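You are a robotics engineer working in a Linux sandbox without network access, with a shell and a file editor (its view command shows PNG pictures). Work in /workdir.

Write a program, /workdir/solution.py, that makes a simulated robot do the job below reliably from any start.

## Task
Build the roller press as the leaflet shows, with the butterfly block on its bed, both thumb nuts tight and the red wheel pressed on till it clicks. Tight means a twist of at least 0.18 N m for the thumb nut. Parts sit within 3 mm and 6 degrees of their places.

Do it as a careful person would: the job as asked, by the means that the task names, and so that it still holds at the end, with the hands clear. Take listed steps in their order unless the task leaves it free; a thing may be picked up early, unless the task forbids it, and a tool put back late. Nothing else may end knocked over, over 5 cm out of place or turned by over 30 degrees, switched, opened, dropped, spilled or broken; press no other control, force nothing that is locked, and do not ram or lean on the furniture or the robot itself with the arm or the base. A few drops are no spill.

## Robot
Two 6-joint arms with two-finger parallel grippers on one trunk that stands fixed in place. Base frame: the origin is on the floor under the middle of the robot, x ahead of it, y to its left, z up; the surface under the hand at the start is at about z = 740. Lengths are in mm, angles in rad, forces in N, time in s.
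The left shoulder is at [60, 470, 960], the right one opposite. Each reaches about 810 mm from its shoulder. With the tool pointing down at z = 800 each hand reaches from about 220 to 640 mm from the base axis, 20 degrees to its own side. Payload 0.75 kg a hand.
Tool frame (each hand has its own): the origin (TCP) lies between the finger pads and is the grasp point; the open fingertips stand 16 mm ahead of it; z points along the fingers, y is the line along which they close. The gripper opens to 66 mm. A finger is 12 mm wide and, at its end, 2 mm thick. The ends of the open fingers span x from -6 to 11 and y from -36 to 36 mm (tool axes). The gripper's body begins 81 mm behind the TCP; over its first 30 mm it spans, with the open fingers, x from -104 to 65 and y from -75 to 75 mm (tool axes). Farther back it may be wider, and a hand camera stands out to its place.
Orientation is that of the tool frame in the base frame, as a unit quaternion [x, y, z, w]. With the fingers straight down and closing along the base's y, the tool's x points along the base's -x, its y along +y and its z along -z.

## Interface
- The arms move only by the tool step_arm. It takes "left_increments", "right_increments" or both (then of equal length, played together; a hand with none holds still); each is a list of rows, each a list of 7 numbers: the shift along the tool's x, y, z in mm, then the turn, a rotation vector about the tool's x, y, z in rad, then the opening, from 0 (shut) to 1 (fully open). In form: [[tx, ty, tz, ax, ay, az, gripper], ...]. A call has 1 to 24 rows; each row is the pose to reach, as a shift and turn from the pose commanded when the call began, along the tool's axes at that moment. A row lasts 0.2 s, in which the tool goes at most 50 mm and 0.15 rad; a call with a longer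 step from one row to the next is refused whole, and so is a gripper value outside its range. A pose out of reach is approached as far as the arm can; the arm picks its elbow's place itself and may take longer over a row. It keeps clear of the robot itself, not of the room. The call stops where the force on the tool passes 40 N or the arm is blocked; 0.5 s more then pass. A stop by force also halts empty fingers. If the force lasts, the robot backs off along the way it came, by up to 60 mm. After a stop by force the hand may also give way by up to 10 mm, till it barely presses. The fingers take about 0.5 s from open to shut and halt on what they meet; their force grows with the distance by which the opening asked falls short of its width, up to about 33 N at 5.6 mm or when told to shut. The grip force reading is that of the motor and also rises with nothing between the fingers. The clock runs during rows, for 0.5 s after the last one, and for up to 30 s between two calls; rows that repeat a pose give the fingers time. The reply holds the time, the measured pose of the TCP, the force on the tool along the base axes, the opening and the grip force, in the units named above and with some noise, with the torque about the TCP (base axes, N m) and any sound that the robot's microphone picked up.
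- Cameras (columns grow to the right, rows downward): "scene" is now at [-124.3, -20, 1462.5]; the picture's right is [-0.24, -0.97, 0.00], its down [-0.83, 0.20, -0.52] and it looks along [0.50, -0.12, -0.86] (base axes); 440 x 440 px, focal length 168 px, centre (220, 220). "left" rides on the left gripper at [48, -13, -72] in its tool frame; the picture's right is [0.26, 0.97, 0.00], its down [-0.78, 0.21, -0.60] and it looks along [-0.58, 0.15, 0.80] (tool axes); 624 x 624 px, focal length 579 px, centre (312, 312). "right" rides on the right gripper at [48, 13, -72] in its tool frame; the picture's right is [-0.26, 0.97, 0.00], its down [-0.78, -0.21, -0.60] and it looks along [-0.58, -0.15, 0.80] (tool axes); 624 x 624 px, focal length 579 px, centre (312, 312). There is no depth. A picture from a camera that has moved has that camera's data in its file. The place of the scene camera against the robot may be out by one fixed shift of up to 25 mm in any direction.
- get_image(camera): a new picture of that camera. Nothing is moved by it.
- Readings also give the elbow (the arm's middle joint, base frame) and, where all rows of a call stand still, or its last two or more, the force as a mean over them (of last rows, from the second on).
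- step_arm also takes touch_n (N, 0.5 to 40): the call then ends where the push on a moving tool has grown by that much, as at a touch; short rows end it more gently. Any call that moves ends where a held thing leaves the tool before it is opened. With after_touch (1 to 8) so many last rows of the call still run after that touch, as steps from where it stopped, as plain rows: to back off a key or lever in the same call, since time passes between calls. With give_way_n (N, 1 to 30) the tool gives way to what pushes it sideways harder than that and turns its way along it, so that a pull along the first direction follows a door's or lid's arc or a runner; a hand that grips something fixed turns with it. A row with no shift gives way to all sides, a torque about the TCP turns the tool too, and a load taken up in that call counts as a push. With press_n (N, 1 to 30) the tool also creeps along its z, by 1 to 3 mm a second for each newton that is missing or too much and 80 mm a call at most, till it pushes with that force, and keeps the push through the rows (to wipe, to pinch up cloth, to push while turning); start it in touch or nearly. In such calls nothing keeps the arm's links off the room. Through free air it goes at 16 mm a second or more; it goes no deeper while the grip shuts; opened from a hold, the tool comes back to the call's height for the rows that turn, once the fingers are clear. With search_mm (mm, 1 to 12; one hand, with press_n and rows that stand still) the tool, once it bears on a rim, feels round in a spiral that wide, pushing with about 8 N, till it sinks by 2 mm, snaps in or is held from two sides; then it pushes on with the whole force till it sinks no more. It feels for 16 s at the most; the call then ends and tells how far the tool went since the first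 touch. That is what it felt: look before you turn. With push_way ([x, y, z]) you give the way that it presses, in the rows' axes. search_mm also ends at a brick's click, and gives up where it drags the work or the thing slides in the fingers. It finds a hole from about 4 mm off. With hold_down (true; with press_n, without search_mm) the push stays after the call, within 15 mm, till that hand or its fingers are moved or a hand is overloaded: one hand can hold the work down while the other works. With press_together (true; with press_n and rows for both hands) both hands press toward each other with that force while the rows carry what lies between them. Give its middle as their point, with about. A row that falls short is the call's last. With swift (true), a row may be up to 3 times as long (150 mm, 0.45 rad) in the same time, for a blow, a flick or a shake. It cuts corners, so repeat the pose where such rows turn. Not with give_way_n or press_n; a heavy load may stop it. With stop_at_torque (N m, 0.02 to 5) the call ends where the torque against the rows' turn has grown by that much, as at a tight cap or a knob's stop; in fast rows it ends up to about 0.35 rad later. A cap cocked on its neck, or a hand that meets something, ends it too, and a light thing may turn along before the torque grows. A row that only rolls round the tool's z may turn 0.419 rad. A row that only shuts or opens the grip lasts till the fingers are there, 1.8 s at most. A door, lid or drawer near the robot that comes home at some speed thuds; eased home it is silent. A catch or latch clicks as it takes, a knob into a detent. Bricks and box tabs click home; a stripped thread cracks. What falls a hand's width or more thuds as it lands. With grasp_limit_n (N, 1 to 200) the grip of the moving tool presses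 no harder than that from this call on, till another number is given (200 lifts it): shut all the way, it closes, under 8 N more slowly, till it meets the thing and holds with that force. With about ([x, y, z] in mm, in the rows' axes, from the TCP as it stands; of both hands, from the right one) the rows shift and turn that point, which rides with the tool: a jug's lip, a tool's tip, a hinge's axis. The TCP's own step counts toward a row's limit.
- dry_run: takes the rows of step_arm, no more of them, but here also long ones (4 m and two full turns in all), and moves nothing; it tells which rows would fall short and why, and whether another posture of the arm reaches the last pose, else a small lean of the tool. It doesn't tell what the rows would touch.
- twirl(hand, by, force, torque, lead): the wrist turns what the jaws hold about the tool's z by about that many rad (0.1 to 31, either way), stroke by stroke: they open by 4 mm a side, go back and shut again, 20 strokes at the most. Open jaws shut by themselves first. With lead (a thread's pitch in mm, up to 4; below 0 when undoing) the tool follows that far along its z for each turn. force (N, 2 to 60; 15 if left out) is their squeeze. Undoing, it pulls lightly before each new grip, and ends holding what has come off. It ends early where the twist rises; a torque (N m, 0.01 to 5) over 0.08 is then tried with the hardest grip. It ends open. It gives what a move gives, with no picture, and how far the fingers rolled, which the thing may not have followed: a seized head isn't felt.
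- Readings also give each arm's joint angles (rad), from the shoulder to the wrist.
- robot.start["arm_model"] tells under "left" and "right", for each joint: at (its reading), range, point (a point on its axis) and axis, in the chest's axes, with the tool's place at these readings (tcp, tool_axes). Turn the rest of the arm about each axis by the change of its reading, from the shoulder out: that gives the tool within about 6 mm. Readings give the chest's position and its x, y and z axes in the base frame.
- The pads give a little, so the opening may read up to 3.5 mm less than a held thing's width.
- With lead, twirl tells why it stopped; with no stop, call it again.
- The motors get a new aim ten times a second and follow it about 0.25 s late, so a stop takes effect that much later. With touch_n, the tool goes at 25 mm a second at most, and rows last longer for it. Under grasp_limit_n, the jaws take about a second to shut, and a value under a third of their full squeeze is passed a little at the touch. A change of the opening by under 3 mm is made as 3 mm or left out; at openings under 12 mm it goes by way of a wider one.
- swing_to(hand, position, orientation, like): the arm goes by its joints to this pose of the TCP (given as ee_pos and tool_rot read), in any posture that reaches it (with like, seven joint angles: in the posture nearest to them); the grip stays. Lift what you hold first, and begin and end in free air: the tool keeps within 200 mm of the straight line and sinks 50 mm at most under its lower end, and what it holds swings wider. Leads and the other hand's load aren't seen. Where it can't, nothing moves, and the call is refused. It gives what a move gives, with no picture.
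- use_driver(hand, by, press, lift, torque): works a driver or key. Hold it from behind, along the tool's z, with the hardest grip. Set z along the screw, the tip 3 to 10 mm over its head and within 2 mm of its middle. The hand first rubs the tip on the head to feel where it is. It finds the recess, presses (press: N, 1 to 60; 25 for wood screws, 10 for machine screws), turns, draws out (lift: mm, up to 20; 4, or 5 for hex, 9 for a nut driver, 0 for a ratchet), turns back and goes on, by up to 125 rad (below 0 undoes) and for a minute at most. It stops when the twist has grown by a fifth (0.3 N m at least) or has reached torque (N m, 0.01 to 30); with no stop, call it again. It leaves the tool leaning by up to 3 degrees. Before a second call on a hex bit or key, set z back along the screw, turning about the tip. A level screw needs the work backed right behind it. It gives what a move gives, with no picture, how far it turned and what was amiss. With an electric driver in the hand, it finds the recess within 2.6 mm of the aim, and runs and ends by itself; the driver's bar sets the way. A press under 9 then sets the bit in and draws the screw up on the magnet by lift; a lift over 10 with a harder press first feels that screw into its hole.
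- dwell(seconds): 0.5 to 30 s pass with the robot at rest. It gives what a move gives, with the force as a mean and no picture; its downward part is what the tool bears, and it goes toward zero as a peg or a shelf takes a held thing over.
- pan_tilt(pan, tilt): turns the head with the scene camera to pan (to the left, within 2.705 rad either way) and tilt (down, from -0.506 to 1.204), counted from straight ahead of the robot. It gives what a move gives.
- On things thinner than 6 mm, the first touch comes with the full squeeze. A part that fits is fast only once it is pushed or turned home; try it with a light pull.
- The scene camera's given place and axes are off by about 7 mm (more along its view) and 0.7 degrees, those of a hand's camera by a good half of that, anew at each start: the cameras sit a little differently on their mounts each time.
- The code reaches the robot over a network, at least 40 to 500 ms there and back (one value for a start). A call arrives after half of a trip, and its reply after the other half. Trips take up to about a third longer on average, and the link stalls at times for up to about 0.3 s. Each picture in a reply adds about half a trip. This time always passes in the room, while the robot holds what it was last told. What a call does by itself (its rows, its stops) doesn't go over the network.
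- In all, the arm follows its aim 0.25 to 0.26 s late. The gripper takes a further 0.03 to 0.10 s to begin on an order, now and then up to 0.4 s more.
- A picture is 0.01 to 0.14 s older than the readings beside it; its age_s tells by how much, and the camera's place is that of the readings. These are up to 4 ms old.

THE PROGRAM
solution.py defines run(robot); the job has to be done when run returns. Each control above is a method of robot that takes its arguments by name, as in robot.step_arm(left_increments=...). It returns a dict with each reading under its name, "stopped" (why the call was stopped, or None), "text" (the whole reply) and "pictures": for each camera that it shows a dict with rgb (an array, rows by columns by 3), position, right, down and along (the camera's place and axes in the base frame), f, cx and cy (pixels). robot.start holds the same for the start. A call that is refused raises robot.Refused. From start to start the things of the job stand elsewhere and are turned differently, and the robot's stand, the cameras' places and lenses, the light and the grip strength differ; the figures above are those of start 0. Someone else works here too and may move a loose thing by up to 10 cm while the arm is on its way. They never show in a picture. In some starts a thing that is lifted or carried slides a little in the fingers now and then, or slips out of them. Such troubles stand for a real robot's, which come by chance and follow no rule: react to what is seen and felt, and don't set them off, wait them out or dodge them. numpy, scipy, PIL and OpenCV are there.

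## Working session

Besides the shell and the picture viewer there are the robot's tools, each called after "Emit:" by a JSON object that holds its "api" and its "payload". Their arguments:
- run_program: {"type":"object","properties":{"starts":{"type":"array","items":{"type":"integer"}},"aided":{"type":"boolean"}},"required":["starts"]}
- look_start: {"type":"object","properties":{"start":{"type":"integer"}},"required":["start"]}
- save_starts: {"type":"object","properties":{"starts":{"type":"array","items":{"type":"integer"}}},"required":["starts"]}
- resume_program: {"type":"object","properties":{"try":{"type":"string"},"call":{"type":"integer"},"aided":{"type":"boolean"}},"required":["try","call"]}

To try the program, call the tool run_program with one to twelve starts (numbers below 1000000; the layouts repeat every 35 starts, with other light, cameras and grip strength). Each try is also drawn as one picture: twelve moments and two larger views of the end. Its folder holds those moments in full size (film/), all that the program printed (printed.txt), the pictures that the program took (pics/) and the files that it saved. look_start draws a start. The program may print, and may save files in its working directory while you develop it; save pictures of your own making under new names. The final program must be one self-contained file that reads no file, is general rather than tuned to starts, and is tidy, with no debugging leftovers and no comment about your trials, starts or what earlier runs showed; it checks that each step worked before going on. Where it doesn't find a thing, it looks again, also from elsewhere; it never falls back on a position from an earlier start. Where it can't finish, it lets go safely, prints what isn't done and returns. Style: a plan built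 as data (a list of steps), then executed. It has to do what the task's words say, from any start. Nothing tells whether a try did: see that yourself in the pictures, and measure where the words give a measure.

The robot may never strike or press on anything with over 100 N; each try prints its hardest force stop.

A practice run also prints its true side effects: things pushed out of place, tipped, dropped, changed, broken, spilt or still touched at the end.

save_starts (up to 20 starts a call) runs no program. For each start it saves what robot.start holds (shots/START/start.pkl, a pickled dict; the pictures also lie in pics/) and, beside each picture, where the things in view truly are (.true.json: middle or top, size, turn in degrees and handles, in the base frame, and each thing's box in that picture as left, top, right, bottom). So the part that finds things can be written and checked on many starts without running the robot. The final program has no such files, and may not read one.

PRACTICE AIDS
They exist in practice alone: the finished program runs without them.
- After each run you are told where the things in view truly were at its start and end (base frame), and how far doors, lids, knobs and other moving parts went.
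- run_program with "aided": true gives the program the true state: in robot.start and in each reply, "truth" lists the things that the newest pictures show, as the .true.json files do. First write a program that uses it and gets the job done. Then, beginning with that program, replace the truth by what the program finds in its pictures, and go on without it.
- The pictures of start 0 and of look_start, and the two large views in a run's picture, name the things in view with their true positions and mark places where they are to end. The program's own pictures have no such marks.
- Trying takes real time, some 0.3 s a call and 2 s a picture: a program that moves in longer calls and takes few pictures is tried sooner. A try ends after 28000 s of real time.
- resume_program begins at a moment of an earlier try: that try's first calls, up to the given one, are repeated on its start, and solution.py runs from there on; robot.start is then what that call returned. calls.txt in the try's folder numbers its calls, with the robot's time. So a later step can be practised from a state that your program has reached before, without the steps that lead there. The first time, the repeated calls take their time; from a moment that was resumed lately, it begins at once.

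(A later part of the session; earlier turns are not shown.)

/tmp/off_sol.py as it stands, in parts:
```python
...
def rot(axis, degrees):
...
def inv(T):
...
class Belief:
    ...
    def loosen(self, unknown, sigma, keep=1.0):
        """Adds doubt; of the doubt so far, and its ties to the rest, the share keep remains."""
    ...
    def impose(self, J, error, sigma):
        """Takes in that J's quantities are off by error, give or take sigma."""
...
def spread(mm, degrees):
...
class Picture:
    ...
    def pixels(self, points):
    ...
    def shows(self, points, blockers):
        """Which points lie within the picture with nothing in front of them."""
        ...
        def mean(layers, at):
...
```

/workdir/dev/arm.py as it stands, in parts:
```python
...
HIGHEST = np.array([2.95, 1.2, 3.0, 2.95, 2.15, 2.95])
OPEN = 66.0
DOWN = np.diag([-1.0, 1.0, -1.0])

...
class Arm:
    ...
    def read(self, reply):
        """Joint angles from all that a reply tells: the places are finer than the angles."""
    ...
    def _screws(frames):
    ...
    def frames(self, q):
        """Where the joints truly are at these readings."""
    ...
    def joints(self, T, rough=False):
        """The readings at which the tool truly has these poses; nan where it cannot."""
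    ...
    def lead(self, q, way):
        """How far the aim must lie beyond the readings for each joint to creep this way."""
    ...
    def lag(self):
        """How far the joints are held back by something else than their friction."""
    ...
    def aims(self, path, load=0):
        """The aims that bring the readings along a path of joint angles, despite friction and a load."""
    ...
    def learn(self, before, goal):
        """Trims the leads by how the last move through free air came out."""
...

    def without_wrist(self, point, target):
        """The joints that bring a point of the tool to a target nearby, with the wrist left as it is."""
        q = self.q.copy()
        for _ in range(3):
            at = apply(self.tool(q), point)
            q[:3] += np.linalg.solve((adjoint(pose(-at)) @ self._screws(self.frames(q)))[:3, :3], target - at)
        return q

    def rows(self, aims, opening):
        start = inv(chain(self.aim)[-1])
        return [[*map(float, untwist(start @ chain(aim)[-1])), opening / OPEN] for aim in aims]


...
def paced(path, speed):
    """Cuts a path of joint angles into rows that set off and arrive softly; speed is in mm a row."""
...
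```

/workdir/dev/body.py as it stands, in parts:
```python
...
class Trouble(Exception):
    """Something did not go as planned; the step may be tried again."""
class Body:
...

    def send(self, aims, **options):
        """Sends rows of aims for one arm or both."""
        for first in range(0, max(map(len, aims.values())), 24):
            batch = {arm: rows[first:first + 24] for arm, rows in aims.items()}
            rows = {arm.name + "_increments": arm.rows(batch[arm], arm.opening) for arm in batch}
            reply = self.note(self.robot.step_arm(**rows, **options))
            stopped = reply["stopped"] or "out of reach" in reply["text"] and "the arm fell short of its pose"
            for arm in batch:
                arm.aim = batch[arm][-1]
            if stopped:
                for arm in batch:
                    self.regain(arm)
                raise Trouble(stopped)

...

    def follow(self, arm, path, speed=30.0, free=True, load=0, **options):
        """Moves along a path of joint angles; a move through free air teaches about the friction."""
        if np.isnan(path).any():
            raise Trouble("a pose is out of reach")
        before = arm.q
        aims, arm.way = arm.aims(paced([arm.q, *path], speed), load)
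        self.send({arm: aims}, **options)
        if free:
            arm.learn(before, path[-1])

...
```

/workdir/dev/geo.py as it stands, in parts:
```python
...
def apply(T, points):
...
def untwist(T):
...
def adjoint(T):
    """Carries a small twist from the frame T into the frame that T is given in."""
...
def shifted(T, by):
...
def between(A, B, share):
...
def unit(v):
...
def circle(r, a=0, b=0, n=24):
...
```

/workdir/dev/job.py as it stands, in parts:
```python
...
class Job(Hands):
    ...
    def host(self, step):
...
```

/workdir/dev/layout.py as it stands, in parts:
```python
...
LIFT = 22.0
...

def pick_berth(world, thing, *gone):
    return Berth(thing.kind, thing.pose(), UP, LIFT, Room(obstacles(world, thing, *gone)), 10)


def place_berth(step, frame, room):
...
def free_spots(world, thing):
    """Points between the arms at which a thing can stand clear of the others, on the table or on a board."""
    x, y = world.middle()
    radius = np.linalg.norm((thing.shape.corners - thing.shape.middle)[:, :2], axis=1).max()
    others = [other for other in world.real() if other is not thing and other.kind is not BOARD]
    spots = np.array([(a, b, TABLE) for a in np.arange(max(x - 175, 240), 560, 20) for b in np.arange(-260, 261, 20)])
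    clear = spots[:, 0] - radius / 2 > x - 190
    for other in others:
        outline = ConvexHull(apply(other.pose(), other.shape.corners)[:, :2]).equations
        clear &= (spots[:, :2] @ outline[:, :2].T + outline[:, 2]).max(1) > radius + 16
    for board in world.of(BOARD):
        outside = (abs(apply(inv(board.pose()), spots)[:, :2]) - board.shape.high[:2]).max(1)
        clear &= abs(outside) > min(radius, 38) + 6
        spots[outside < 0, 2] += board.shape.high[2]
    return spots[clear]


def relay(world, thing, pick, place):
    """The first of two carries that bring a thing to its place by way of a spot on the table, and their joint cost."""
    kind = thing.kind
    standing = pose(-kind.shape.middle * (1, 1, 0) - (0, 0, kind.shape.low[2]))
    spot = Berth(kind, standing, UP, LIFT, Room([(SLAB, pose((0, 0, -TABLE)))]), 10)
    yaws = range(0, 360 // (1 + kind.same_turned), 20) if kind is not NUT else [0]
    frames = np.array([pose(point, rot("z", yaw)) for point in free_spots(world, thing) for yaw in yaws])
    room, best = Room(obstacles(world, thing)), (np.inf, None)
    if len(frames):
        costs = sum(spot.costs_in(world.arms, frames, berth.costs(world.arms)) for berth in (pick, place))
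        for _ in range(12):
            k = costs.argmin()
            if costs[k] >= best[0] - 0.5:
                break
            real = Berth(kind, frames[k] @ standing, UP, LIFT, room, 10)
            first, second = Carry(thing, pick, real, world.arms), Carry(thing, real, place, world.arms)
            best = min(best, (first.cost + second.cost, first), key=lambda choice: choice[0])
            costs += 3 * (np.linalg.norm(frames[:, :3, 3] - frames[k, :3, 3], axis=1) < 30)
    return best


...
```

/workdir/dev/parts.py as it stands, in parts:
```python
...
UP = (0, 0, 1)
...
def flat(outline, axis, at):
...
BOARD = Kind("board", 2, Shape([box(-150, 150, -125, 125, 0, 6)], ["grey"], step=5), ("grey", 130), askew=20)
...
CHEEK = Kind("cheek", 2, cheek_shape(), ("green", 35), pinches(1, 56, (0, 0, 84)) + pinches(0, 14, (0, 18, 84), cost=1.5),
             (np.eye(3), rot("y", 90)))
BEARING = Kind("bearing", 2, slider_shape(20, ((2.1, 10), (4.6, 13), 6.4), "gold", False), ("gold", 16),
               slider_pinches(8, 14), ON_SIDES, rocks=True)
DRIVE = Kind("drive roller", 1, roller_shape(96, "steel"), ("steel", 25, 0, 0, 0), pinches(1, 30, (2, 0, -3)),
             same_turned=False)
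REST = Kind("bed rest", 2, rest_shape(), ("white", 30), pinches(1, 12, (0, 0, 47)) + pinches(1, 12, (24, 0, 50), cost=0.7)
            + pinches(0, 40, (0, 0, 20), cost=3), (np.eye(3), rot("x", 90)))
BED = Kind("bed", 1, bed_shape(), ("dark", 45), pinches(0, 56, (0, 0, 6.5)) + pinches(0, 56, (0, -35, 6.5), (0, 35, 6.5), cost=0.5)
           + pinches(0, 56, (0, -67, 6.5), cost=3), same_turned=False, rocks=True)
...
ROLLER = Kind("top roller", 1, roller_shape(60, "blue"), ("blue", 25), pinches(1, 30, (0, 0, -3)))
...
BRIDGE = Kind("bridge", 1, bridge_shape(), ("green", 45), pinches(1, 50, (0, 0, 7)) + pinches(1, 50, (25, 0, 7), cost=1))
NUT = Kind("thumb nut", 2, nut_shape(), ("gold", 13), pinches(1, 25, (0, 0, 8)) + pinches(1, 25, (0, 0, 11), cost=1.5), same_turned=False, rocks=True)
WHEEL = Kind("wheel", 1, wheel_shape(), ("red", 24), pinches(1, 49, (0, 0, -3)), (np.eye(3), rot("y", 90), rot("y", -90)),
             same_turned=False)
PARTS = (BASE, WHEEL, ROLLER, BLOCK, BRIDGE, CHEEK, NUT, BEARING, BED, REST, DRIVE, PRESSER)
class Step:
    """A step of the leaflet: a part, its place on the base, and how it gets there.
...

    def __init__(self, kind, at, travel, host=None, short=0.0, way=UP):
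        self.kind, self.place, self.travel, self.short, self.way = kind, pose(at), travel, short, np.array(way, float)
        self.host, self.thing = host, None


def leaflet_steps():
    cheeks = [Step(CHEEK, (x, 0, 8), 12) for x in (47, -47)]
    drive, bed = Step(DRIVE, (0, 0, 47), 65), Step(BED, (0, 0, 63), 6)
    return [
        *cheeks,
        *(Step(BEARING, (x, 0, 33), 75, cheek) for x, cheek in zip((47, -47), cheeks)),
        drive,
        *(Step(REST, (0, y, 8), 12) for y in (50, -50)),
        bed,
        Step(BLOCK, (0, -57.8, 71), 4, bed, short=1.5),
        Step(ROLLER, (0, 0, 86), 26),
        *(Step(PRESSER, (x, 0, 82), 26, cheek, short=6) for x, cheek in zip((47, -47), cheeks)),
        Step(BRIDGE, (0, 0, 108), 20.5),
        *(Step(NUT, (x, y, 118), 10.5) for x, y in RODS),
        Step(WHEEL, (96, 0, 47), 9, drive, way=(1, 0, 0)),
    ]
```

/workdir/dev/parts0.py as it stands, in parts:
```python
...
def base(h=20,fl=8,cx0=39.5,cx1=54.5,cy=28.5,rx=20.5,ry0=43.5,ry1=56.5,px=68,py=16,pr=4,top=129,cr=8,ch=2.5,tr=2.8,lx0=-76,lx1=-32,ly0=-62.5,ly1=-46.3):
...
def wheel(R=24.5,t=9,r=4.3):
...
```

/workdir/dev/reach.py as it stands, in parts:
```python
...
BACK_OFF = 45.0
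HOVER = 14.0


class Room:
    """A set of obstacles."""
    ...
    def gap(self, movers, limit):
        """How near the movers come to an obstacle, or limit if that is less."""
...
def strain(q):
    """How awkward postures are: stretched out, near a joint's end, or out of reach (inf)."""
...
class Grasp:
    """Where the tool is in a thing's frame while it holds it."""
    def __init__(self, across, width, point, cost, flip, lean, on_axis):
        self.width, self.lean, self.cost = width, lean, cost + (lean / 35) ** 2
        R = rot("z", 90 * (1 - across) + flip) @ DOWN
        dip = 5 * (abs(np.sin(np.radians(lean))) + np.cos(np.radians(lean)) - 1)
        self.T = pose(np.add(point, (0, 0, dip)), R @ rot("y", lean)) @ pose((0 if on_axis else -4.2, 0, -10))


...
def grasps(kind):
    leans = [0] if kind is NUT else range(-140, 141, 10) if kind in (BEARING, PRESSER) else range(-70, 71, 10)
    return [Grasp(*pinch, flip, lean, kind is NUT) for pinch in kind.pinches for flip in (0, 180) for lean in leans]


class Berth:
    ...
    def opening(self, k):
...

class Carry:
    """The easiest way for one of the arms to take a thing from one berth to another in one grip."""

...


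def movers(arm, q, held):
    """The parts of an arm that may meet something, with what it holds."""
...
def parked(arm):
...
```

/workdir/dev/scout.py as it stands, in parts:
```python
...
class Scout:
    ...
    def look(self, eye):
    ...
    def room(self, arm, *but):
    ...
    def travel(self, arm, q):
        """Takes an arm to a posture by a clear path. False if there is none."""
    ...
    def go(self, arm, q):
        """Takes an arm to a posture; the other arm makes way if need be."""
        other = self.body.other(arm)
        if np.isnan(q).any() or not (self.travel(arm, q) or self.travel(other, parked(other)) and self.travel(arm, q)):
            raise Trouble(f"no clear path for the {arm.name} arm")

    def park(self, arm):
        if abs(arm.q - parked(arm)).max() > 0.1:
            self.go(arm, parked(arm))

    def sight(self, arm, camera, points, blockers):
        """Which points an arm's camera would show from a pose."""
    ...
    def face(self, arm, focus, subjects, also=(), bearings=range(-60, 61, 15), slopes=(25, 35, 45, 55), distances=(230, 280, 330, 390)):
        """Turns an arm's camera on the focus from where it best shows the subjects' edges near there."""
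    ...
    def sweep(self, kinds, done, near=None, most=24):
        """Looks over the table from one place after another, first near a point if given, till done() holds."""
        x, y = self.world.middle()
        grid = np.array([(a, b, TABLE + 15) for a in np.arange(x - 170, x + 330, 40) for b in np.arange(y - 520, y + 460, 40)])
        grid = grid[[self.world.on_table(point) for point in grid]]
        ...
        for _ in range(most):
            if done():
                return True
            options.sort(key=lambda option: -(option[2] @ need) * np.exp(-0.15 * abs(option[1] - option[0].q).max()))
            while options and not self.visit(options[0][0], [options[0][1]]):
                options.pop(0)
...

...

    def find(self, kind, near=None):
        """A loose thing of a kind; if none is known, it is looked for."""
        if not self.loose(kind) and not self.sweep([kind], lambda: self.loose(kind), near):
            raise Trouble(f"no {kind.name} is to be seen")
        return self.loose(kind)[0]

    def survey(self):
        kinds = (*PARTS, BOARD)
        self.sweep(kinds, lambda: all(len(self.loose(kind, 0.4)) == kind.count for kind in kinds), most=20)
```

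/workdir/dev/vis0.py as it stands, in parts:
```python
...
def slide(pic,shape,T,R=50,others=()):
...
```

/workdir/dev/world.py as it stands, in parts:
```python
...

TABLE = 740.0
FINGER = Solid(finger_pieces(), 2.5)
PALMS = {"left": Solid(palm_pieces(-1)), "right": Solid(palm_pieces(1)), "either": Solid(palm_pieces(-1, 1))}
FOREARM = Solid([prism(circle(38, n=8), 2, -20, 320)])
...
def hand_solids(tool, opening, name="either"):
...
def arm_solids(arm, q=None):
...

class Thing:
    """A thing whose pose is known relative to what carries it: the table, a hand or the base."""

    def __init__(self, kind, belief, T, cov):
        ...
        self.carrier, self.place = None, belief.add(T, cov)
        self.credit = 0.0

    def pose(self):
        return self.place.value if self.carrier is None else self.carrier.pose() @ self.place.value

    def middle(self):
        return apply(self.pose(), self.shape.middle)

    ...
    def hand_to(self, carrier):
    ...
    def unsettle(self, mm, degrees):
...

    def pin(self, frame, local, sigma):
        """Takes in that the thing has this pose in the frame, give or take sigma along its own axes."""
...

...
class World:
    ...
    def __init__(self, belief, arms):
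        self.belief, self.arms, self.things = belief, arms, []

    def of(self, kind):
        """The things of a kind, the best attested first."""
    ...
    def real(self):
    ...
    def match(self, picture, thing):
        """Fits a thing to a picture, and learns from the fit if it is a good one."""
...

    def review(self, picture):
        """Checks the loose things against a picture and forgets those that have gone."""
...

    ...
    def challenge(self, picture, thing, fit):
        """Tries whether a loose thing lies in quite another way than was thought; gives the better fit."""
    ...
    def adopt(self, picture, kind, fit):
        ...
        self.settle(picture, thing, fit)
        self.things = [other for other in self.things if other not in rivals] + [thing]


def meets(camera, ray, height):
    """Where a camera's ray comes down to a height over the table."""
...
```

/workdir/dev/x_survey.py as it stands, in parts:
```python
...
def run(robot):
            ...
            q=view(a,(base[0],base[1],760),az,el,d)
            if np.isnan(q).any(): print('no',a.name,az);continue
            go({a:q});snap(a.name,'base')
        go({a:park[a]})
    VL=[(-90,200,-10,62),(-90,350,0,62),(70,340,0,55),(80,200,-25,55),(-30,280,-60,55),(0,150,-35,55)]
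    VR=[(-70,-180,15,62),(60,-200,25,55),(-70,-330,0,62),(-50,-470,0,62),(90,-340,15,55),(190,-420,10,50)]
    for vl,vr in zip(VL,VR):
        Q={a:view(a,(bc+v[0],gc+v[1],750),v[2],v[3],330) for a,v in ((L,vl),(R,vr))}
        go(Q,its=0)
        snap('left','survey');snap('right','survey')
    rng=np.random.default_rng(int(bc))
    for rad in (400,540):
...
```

```bash
cd /workdir/dev; mkdir -p ../bak && cp -r /workdir/dev ../bak/dev_021 && python3 - <<'E'
import re
def sub(f,a,b):
    t=open(f).read(); assert a in t,(f,a); open(f,'w').write(t.replace(a,b))
# arm
t=open('arm.py').read()
i=t.index('    def without_wrist');j=t.index('    def rows(')
t=t[:i]+'''    def levers(self, q, point):
        """How a point of the tool moves with each joint."""
        return (adjoint(pose(-apply(self.tool(q), point))) @ self._screws(self.frames(q)))[:3]

    def pressing(self, q, point, force):
        """The aim with which a point of the tool, held back at these readings, presses with a force."""
        give = force @ self.levers(q, point) / 1000 / STIFFNESS
        return q + give + self.lead(q, np.clip(give / 0.004, -1, 1))

    def swerve(self, q, point, by, way):
        """The turns of the light joints that shift a point of the tool across a way."""
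        across = np.eye(3) - np.outer(way, way)
        return NIMBLE * np.linalg.lstsq(across @ self.levers(q, point) * NIMBLE, across @ by, rcond=1e-6)[0]

'''+t[j:]
t=t.replace('OPEN = 66.0\n','STIFFNESS = np.array([60, 150, 150, 70, 35, 8])\nNIMBLE = np.array([0.15, 0, 0.05, 1, 1, 0])\nOPEN = 66.0\n')
open('arm.py','w').write(t)
# body
t=open('body.py').read()
i=t.index('    def follow(');
t=t[:i]+'''    def follow(self, arm, path, speed=30.0, free=True, load=0, press=None):
        """Moves along a path of joint angles, to press at its end if a point and a force are given.

        A move through free air teaches about the friction."""
        if np.isnan(path).any():
            raise Trouble("a pose is out of reach")
        before = arm.q
        aims, arm.way = arm.aims(paced([arm.q, *path], speed), load)
        if press is not None:
            aims += [aims[-1], *paced([aims[-1], arm.pressing(path[-1], *press)], 12)]
        self.send({arm: aims})
        if free and press is None:
            arm.learn(before, path[-1])

    def line(self, arm, T, speed=12.0, **options):
        """Moves the tool straight to a pose."""
        self.follow(arm, arm.joints(np.array([between(arm.tool(), T, k / 6) for k in range(1, 7)])), speed, **options)

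    def advance(self, arm, point, target, way, force=0.0):
        """Takes a point of the tool to a target ahead; the heavy joints keep to the way, the light ones steer."""
        q = arm.joints(shifted(arm.tool(), way * ((target - apply(arm.tool(), point)) @ way)))
        if not np.isnan(q).any():
            q += arm.swerve(q, point, target - apply(arm.tool(q), point), way)
        self.follow(arm, [q], 4.0, press=(point, way * force) if force else None)

    def press(self, arm, point, force):
        self.send({arm: paced([arm.aim, arm.pressing(arm.q, point, force)], 12)})

    def relax(self, arm):
        """Puts the aim where it pulls the joints neither way, so that they do not creep."""
        self.press(arm, np.zeros(3), np.zeros(3))

    def jiggle(self, arm, point, way, force, reach=7.0):
        """Presses along a way and rubs to and fro across it, ever wider, so that a held thing finds its guide."""
        side = unit(np.cross(way, unit((arm.tool() - arm.shoulder)[:3, 3] * (1, 1, 0)) + (0, 0, 3)))
        beat = 2 * np.pi * np.arange(1, 23)
        rubs = reach * (np.outer(np.linspace(0.3, 1, 22) * np.sin(beat / 6), np.cross(side, way)) + np.outer(0.45 * np.sin(beat / 16), side))
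        middle = arm.pressing(arm.q, point, way * force)
        self.send({arm: [*(middle + arm.swerve(arm.q, point, rub, way) for rub in rubs), middle]})

    def grip(self, arm, opening):
        arm.opening = opening
        self.send({arm: [arm.aim]})
'''
t=t.replace('def send(self, aims, **options):','def send(self, aims):').replace('self.robot.step_arm(**rows, **options)','self.robot.step_arm(**rows)')
open('body.py','w').write(t)
# parts
sub('parts.py','''    def __init__(self, kind, at, travel, host=None, short=0.0, way=UP):
        self.kind, self.place, self.travel, self.short, self.way = kind, pose(at), travel, short, np.array(way, float)
        self.host, self.thing = host, None
''','''    def __init__(self, kind, at, travel, host=None, short=0.0, way=UP, ending="seat"):
        self.kind, self.place, self.travel, self.short, self.way = kind, pose(at), travel, short, np.array(way, float)
        self.host, self.ending, self.thing = host, ending, None
''')
sub('parts.py','Step(DRIVE, (0, 0, 47), 65)','Step(DRIVE, (0, 0, 48), 64)')
sub('parts.py','Step(BEARING, (x, 0, 33), 75, cheek)','Step(BEARING, (x, 0, 33.5), 74.5, cheek)')
sub('parts.py','Step(NUT, (x, y, 118), 10.5)','Step(NUT, (x, y, 118), 10, ending="screw")')
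sub('parts.py','Step(WHEEL, (96, 0, 47), 9, drive, way=(1, 0, 0))','Step(WHEEL, (96, 0, 48), 9, drive, way=(1, 0, 0), ending="press_on")')
# world
sub('world.py','''TABLE = 740.0
''','''TABLE = 740.0
PAD = pose((4.2, 0, 10))
''')
sub('world.py','''    def pin(self, frame, local, sigma):''','''    def slide(self, mm, degrees):
        """Adds doubt as to how a thing sits between the fingers."""
        self.belief.loosen(self.place, grip_cov(self.place.value, (mm, 0.4, mm), (0.6, degrees, 0.6)))

    def pin(self, frame, local, sigma):''')
sub('world.py','''class Thing:''','''def grip_cov(T, mm, degrees):
    """A doubt given about the fingers' pads, in the axes of a thing that has the pose T in the hand."""
    A = adjoint(inv(T) @ PAD)
    return A @ np.diag(spread(mm, degrees) ** 2) @ A.T


class Thing:''')
sub('world.py','''        self.credit = 0.0

    def pose(self):''','''        self.credit, self.way_out = 0.0, np.array(UP)

    def pose(self):''')
sub('world.py','''        self.belief, self.arms, self.things = belief, arms, []
''','''        self.belief, self.arms, self.things = belief, arms, []
        self.missed, self.stands = {}, []
''')
t=open('world.py').read()
i=t.index('    def review(');j=t.index('    def middle(self):\n        """The middle of the work area')
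t=t[:i]+'''    def match_held(self, picture, thing):
        """Fits a thing in a hand, also where it has swung or slid between the fingers."""
        fit, hold = self.match(picture, thing), thing.place.value
        if fit and fit.quality > 0.55:
            return fit
        hand, blockers = inv(picture.pose()) @ thing.carrier.tool(), self.blockers(picture, thing)
        swung = [PAD @ pose(R=rot("y", angle)) @ inv(PAD) @ hold for angle in range(-50, 51, 10)]
        fits = [picture.fit(thing.shape, hand @ T, grip_cov(T, (5, 0.5, 5), (1, 5, 1)), blockers) for T in swung]
        best = max(filter(None, fits), key=lambda fit: fit.quality * min(fit.share, 0.5), default=None)
        if best is None or best.quality < max(0.35, fit.quality + 0.1 if fit else 0):
            return fit
        thing.place.value = inv(hand) @ best.T
        thing.slide(3, 4)
        return self.match(picture, thing)

    def examine(self, picture, thing):
        """Fits a loose thing, and tries whether it lies in another way than was thought."""
        fit = self.match(picture, thing)
        if fit and fit.share > 0.6 and fit.quality < (0.7 if thing.kind.rocks else 0.4) and not thing.kind.fixed:
            fit = self.challenge(picture, thing, fit)
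        if fit and fit.good and thing.kind is WHEEL:
            self.find_hole(picture, thing)
        return fit

    def find_hole(self, picture, wheel):
        """Tells the wheel's two faces apart by the dark hole in one of them."""
        T = inv(picture.pose()) @ wheel.pose()
        facing = unit(inv(T)[:3, 3])[0]
        rings = apply(T, flat(np.vstack([circle(1.8, n=8), circle(9, n=8)]), 0, 9 * np.sign(facing)))
        if abs(facing) > 0.25 and picture.shows(rings, self.blockers(picture, wheel)).all():
            x, y = picture.pixels(rings).round().astype(int).T
            inner, outer = np.median(picture.rgb[y, x, 0].reshape(2, 8), axis=1)
            if (inner < 0.8 * outer) != (facing < 0):
                wheel.turn(pose(R=rot("z", 180)))

    def review(self, picture):
        """Checks the loose things against a picture and forgets those that have gone."""
        for thing in sorted(self.things, key=lambda thing: -thing.credit * thing.shape.radius):
            if thing.carrier is None:
                fit = self.examine(picture, thing)
                if fit and fit.share > 0.35:
                    thing.credit = min(thing.credit + fit.share * fit.verdict, 1)
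                if thing.credit < 0:
                    self.forget(thing)

    def forget(self, thing):
        self.things.remove(thing)
        self.missed[thing.kind] = np.append(thing.middle()[:2], TABLE)

'''+t[j:]
t=t.replace('''        self.things = [other for other in self.things if other not in rivals] + [thing]
''','''        self.things = [other for other in self.things if other not in rivals] + [thing]
        if kind is WHEEL:
            self.find_hole(picture, thing)
''')
open('world.py','w').write(t)
# reach
sub('reach.py','R @ rot("y", lean)) @ pose((0 if on_axis else -4.2, 0, -10))','R @ rot("y", lean)) @ pose(-PAD[:3, 3] * (not on_axis, 1, 1))')
sub('reach.py','''    return [Grasp(*pinch, flip, lean, kind is NUT) for pinch in kind.pinches for flip in (0, 180) for lean in leans]
''','''    found = [Grasp(*pinch, flip, lean, kind is NUT) for pinch in kind.pinches for flip in (0, 180) for lean in leans]
    for grasp in found if kind is WHEEL else ():
        grasp.cost += 2.5 * (0.6 + grasp.T[0, 2])
    return found
''')
sub('reach.py','''class Carry:''','''class Hold:
    """Stands in for the berth of a thing that is in a hand already: only the grasp that it is held by will do."""

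    def __init__(self, thing):
        self.arm, self.count = thing.carrier, len(grasps(thing.kind))

        def unlike(option):
            grasp, twin = grasps(thing.kind)[option[0]], option[1]
            return np.linalg.norm(untwist(thing.place.value @ twin @ grasp.T) / spread(4, 8)) + abs(grasp.width - self.arm.width)

        self.index, twin = min(itertools.product(range(self.count), thing.kind.twins), key=unlike)
        thing.turn(twin)

    def best(self, arm):
        return np.zeros(self.count, int), np.where((np.arange(self.count) == self.index) & (arm is self.arm), 0, np.inf)

    def costs(self, arms):
        return [self.best(arm)[1] for arm in arms]


class Carry:''')
t=open('reach.py').read()
t+='''

def poke(arm, point, room):
    """The easiest pose in which an arm's shut fingertips bear on a point from above; None if there is none."""
    turns = [(lean, rot("zxz", (-a, lean, a + yaw))) for lean in (0, 15, 30) for a in range(0, 360 if lean else 1, 45)
             for yaw in range(0, 360, 30)]
    tools = np.array([pose(point, R @ DOWN) @ inv(TIP) for _, R in turns])
    q = arm.joints(np.stack([tools, shifted(tools, (0, 0, 30))], 1))
    costs = strain(q).mean(1) + [(lean / 25) ** 2 for lean, _ in turns] + 0.2 * abs(q[:, 0] - arm.q).max(1)
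    for k in np.argsort(costs)[:np.isfinite(costs).sum()]:
        if room.gap(hand_solids(shifted(tools[k], (0, 0, 8)), 0, arm.name), 4) >= 4:
            return tools[k]
    return None
'''
t=t.replace('HOVER = 14.0\n','HOVER = 14.0\nTIP = pose((4.2, 0, 15))\n')
open('reach.py','w').write(t)
# layout
sub('layout.py','''def pick_berth(world, thing, *gone):
''','''def pick_berth(world, thing, *gone):
    if thing.carrier in world.arms:
        return Hold(thing)
''')
sub('layout.py','''    others = [other for other in world.real() if other is not thing and other.kind is not BOARD]
''','''    others = [apply(other.pose(), other.shape.corners) for other in world.real() if other is not thing and other.kind is not BOARD]
''')
sub('layout.py','''    for other in others:
        outline = ConvexHull(apply(other.pose(), other.shape.corners)[:, :2]).equations
''','''    for corners in others + world.stands:
        outline = ConvexHull(corners[:, :2]).equations
''')
sub('layout.py','''def relay(world, thing, pick, place):
    """The first of two carries that bring a thing to its place by way of a spot on the table, and their joint cost."""
''','''def relay(world, thing, pick, *onward):
    """The carry that brings a thing to a spot on the table, from which it can go on to the berths given, and the whole cost."""
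''')
sub('layout.py','for berth in (pick, place))','for berth in (pick, *onward))')
sub('layout.py','''            first, second = Carry(thing, pick, real, world.arms), Carry(thing, real, place, world.arms)
            best = min(best, (first.cost + second.cost, first), key=lambda choice: choice[0])
''','''            carries = [Carry(thing, pick, real, world.arms), *(Carry(thing, real, place, world.arms) for place in onward)]
            best = min(best, (sum(carry.cost for carry in carries), carries[0]), key=lambda choice: choice[0])
''')
# scout
sub('scout.py','''        other = self.body.other(arm)
        if np.isnan(q).any() or not (self.travel(arm, q) or self.travel(other, parked(other)) and self.travel(arm, q)):
            raise Trouble(f"no clear path for the {arm.name} arm")

    def park(self, arm):
        if abs(arm.q - parked(arm)).max() > 0.1:
            self.go(arm, parked(arm))
''','''        if np.isnan(q).any():
            raise Trouble(f"a pose is out of the {arm.name} arm's reach")
        other = self.body.other(arm)
        roomy = Room(arm_solids(other)).gap(movers(arm, q, self.held(arm)), 70) >= 70
        if not (roomy and self.travel(arm, q) or self.park(other) and self.travel(arm, q)):
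            raise Trouble(f"no clear path for the {arm.name} arm")

    def park(self, arm):
        return abs(arm.q - parked(arm)).max() < 0.1 or self.travel(arm, parked(arm))
''')
sub('scout.py','''    def find(self, kind, near=None):
        """A loose thing of a kind; if none is known, it is looked for."""
        if not self.loose(kind) and not self.sweep([kind], lambda: self.loose(kind), near):
''','''    def recount(self):
        """Looks round the places where things have gone missing."""
        for kind, near in list(self.world.missed.items()):
            if kind in PARTS:
                self.sweep([kind], lambda: sum(thing.credit > 0.3 for thing in self.world.of(kind)) == kind.count, near, 10)
        self.world.missed = {}

    def find(self, kind):
        """A loose thing of a kind; if none is known, it is looked for."""
        if not self.sweep([kind], lambda: self.loose(kind)):
''')
sub('scout.py','''        x, y = self.world.middle()
        grid =''','''        if done():
            return True
        x, y = self.world.middle()
        grid =''')
sub('scout.py','''        self.sweep(kinds, lambda: all(len(self.loose(kind, 0.4)) == kind.count for kind in kinds), most=20)''',
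'''        self.sweep(kinds, lambda: all(len(self.loose(kind, 0.4)) == kind.count for kind in kinds), most=20)
        self.world.missed = {}
        self.world.stands = [apply(thing.pose(), thing.shape.corners) for thing in self.world.real()
                             if thing.kind in (CHEEK, REST, DRIVE, ROLLER, WHEEL, BED, BRIDGE)]''')
E
cat > hands.py <<'E'
from scout import *


class Hands(Scout):
    """Takes things up and puts them down, by sight."""

    def watch(self, eye, *things):
        """Takes a picture and measures the things in it; gives the fit of the last."""
        picture = self.look(eye)
        return [self.world.match(picture, thing) for thing in things][-1]

    def inspect(self, eye, thing):
        """Makes sure from close by that a loose thing lies as was thought."""
        before = thing.pose()
        fit = self.world.examine(self.look(eye), thing)
        if fit is None or fit.quality < 0.33:
            self.world.forget(thing)
            raise Trouble(f"the {thing.kind.name} is not where it was")
        if unlike(thing.shape, before, thing.pose(), 12, 15):
            raise Trouble(f"the {thing.kind.name} lies otherwise than it seemed")

    def take(self, arm, thing, berth, k):
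        """Shuts a hand on a loose thing in the way of a berth's option."""
        grasp = berth.options[k][0]
        thing.turn(berth.twin(k))
        ready = lambda back: thing.pose() @ grasp.T @ pose((0, 0, -back))
        self.go(arm, arm.joints(ready(BACK_OFF)))
        if arm.opening < OPEN:
            self.body.grip(arm, OPEN)
        self.inspect(arm, thing)
        arm.opening = berth.opening(k)
        self.body.line(arm, ready(18), 6)
        self.watch(arm, thing)
        self.body.line(arm, ready(0), 5)
        if np.linalg.norm((arm.tool() - ready(0))[:3, 3] @ ready(0)[:3, :3] * (1, 0.6, 0.6)) > 1.5:
            self.body.advance(arm, (0, 0, 0), ready(0)[:3, 3], ready(0)[:3, 2])
        self.body.relax(arm)
        self.body.grip(arm, 0)
        if not -5 < arm.width - grasp.width < 2.5:
            thing.unsettle(5, 10)
            raise Trouble(f"the {thing.kind.name} is not between the fingers")
        thing.hand_to(arm)
        thing.width, thing.way_out = arm.width, np.array(UP)
        self.belief.loosen(thing.place, grip_cov(inv(grasp.T), (0.7, 3, 0.7), (4, 1.5, 4)))
        J = np.zeros((6, len(self.belief.cov)))
        J[:, thing.place.at] = adjoint(thing.place.value)
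        self.belief.impose(J, -untwist(thing.place.value @ grasp.T), spread((1e3, 0.5, 1e3), (1, 1e3, 1)))

    def check_grip(self, arm, thing, hold):
        """Makes sure that a thing is still between the fingers, and about as it was planned for."""
        if arm.width < thing.width - 6:
            raise Trouble(f"the {thing.kind.name} has slipped out")
        thing.slide(1, 1.5)
        self.world.match_held(self.look(arm), thing)
        if unlike(thing.shape, hold, thing.place.value, 7, 10):
            raise Trouble(f"the {thing.kind.name} has slid in the fingers")

    def release(self, arm, opening, carrier=None):
        """Lets go of what a hand holds, and draws the hand back."""
        self.body.relax(arm)
        for thing in self.held(arm):
            thing.hand_to(carrier)
        self.body.grip(arm, opening)
        self.body.line(arm, arm.tool() @ pose((0, 0, -BACK_OFF)), 8)
        self.body.grip(arm, OPEN)

    def carry(self, carry):
        """Takes a thing up, if it is not in the hand yet, and brings it to the start of its way into a berth."""
        arm, thing, place = carry.arm, carry.thing, carry.place
        loose = thing.carrier is None
        if loose:
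            self.take(arm, thing, carry.pick, carry.taking)
        thing.turn(inv(place.twin(carry.putting)))
        hold = thing.place.value
        if loose:
            self.body.line(arm, shifted(arm.tool(), (0, 0, LIFT)), 6, free=False)
            self.draw_back(arm)
            self.check_grip(arm, thing, hold)
        self.go(arm, arm.joints(shifted(place.T, place.way * place.travel) @ inv(thing.place.value)))
        self.check_grip(arm, thing, hold)
        thing.opening = place.opening(carry.putting)

    def set_down(self, carry):
        """Stands a held thing on the spot that it hangs over."""
        arm, thing = carry.arm, carry.thing
        self.body.line(arm, carry.place.T @ inv(thing.place.value), 4, press=(thing.place.value[:3, 3], np.array([0, 0, -3])))
        self.release(arm, thing.opening)
        thing.unsettle(2, 3)
        self.world.examine(self.look(arm), thing)

    def draw_back(self, arm):
        """Takes a hand, with what it holds, clear of the things that it is among."""
        for _ in range(4):
            held = self.held(arm)
            if self.room(arm).gap(movers(arm, arm.q, held), 2) >= 2:
                return
            self.body.line(arm, shifted(arm.tool(), 22 * (held[0].way_out if held else -arm.tool()[:3, 2])), 6, free=False)

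    def haul(self, arm, base, stops):
        """Drags the base over the table through some poses."""
        hold = inv(base.place.value)
        for T in stops:
            for _ in range(3):
                self.body.follow(arm, [arm.joints(T @ hold)], 6, free=False, load=0.9 * arm.lag())
                if np.linalg.norm(untwist(inv(T @ hold) @ arm.tool()) / spread(14, 9)) < 1:
                    break
            else:
                return

    def bear_on(self, arm, point, force):
        """Presses down on a point with shut fingertips, and leaves them pressing."""
        T = poke(arm, point, self.room(arm))
        if T is None:
            raise Trouble(f"the {arm.name} hand cannot press there")
        self.go(arm, arm.joints(shifted(T, (0, 0, 30))))
        self.body.grip(arm, 0)
        self.body.line(arm, shifted(T, (0, 0, 6)), 6)
        self.body.advance(arm, TIP[:3, 3], point, -np.array(UP), 4)
        self.body.press(arm, TIP[:3, 3], -force * np.array(UP))

    def let_up(self, arm):
        self.body.relax(arm)
        self.body.line(arm, shifted(arm.tool(), (0, 0, 35)), 8, free=False)
        self.body.grip(arm, OPEN)

    def observe(self, arm, thing, host, T):
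        """Turns the other hand's camera on the place where a thing is about to enter its host."""
        tool = T @ inv(thing.place.value)
        also = hand_solids(tool, arm.width, arm.name) + arm_solids(arm)
        focus = apply(T, thing.shape.middle * (1, 1, 0))
        return self.face(self.body.other(arm), focus, [(thing.shape, T), (host.shape, host.pose())], also)


def unlike(shape, A, B, mm, degrees):
    """Whether two poses of a shape differ by more than so much."""
    turn = np.linalg.norm(untwist(inv(A) @ B)[3:])
    if shape.spin is not None:
        turn = np.linalg.norm(A[:3, shape.spin] - B[:3, shape.spin])
    return np.linalg.norm(apply(A, shape.middle) - apply(B, shape.middle)) > mm or turn > np.radians(degrees)
E
```

```text
(no output)
```

```bash
cd /workdir; ls; wc -l dev/*.py
```

```text
bak
dev
pics
runs
shots
solution.py
start0
   216 dev/arm.py
    58 dev/belief.py
    91 dev/body.py
    14 dev/build.py
    38 dev/dv.py
    20 dev/fakeworld.py
    16 dev/feas.py
    93 dev/geo.py
   139 dev/hands.py
   104 dev/job.py
    22 dev/kin.py
    90 dev/layout.py
     9 dev/mk.py
     7 dev/off.py
   175 dev/parts.py
    30 dev/parts0.py
     8 dev/plan_view.py
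   232 dev/reach.py
   144 dev/scout.py
    13 dev/sh.py
   118 dev/shape.py
    14 dev/sheet.py
   239 dev/sight.py
    38 dev/tdet.py
    14 dev/truth.py
   128 dev/vis0.py
   297 dev/world.py
    63 dev/x_dev.py
    15 dev/x_joint.py
    25 dev/x_noise.py
    21 dev/x_rep.py
    30 dev/x_spy.py
    43 dev/x_survey.py
     8 dev/x_try.py
  2572 total
```

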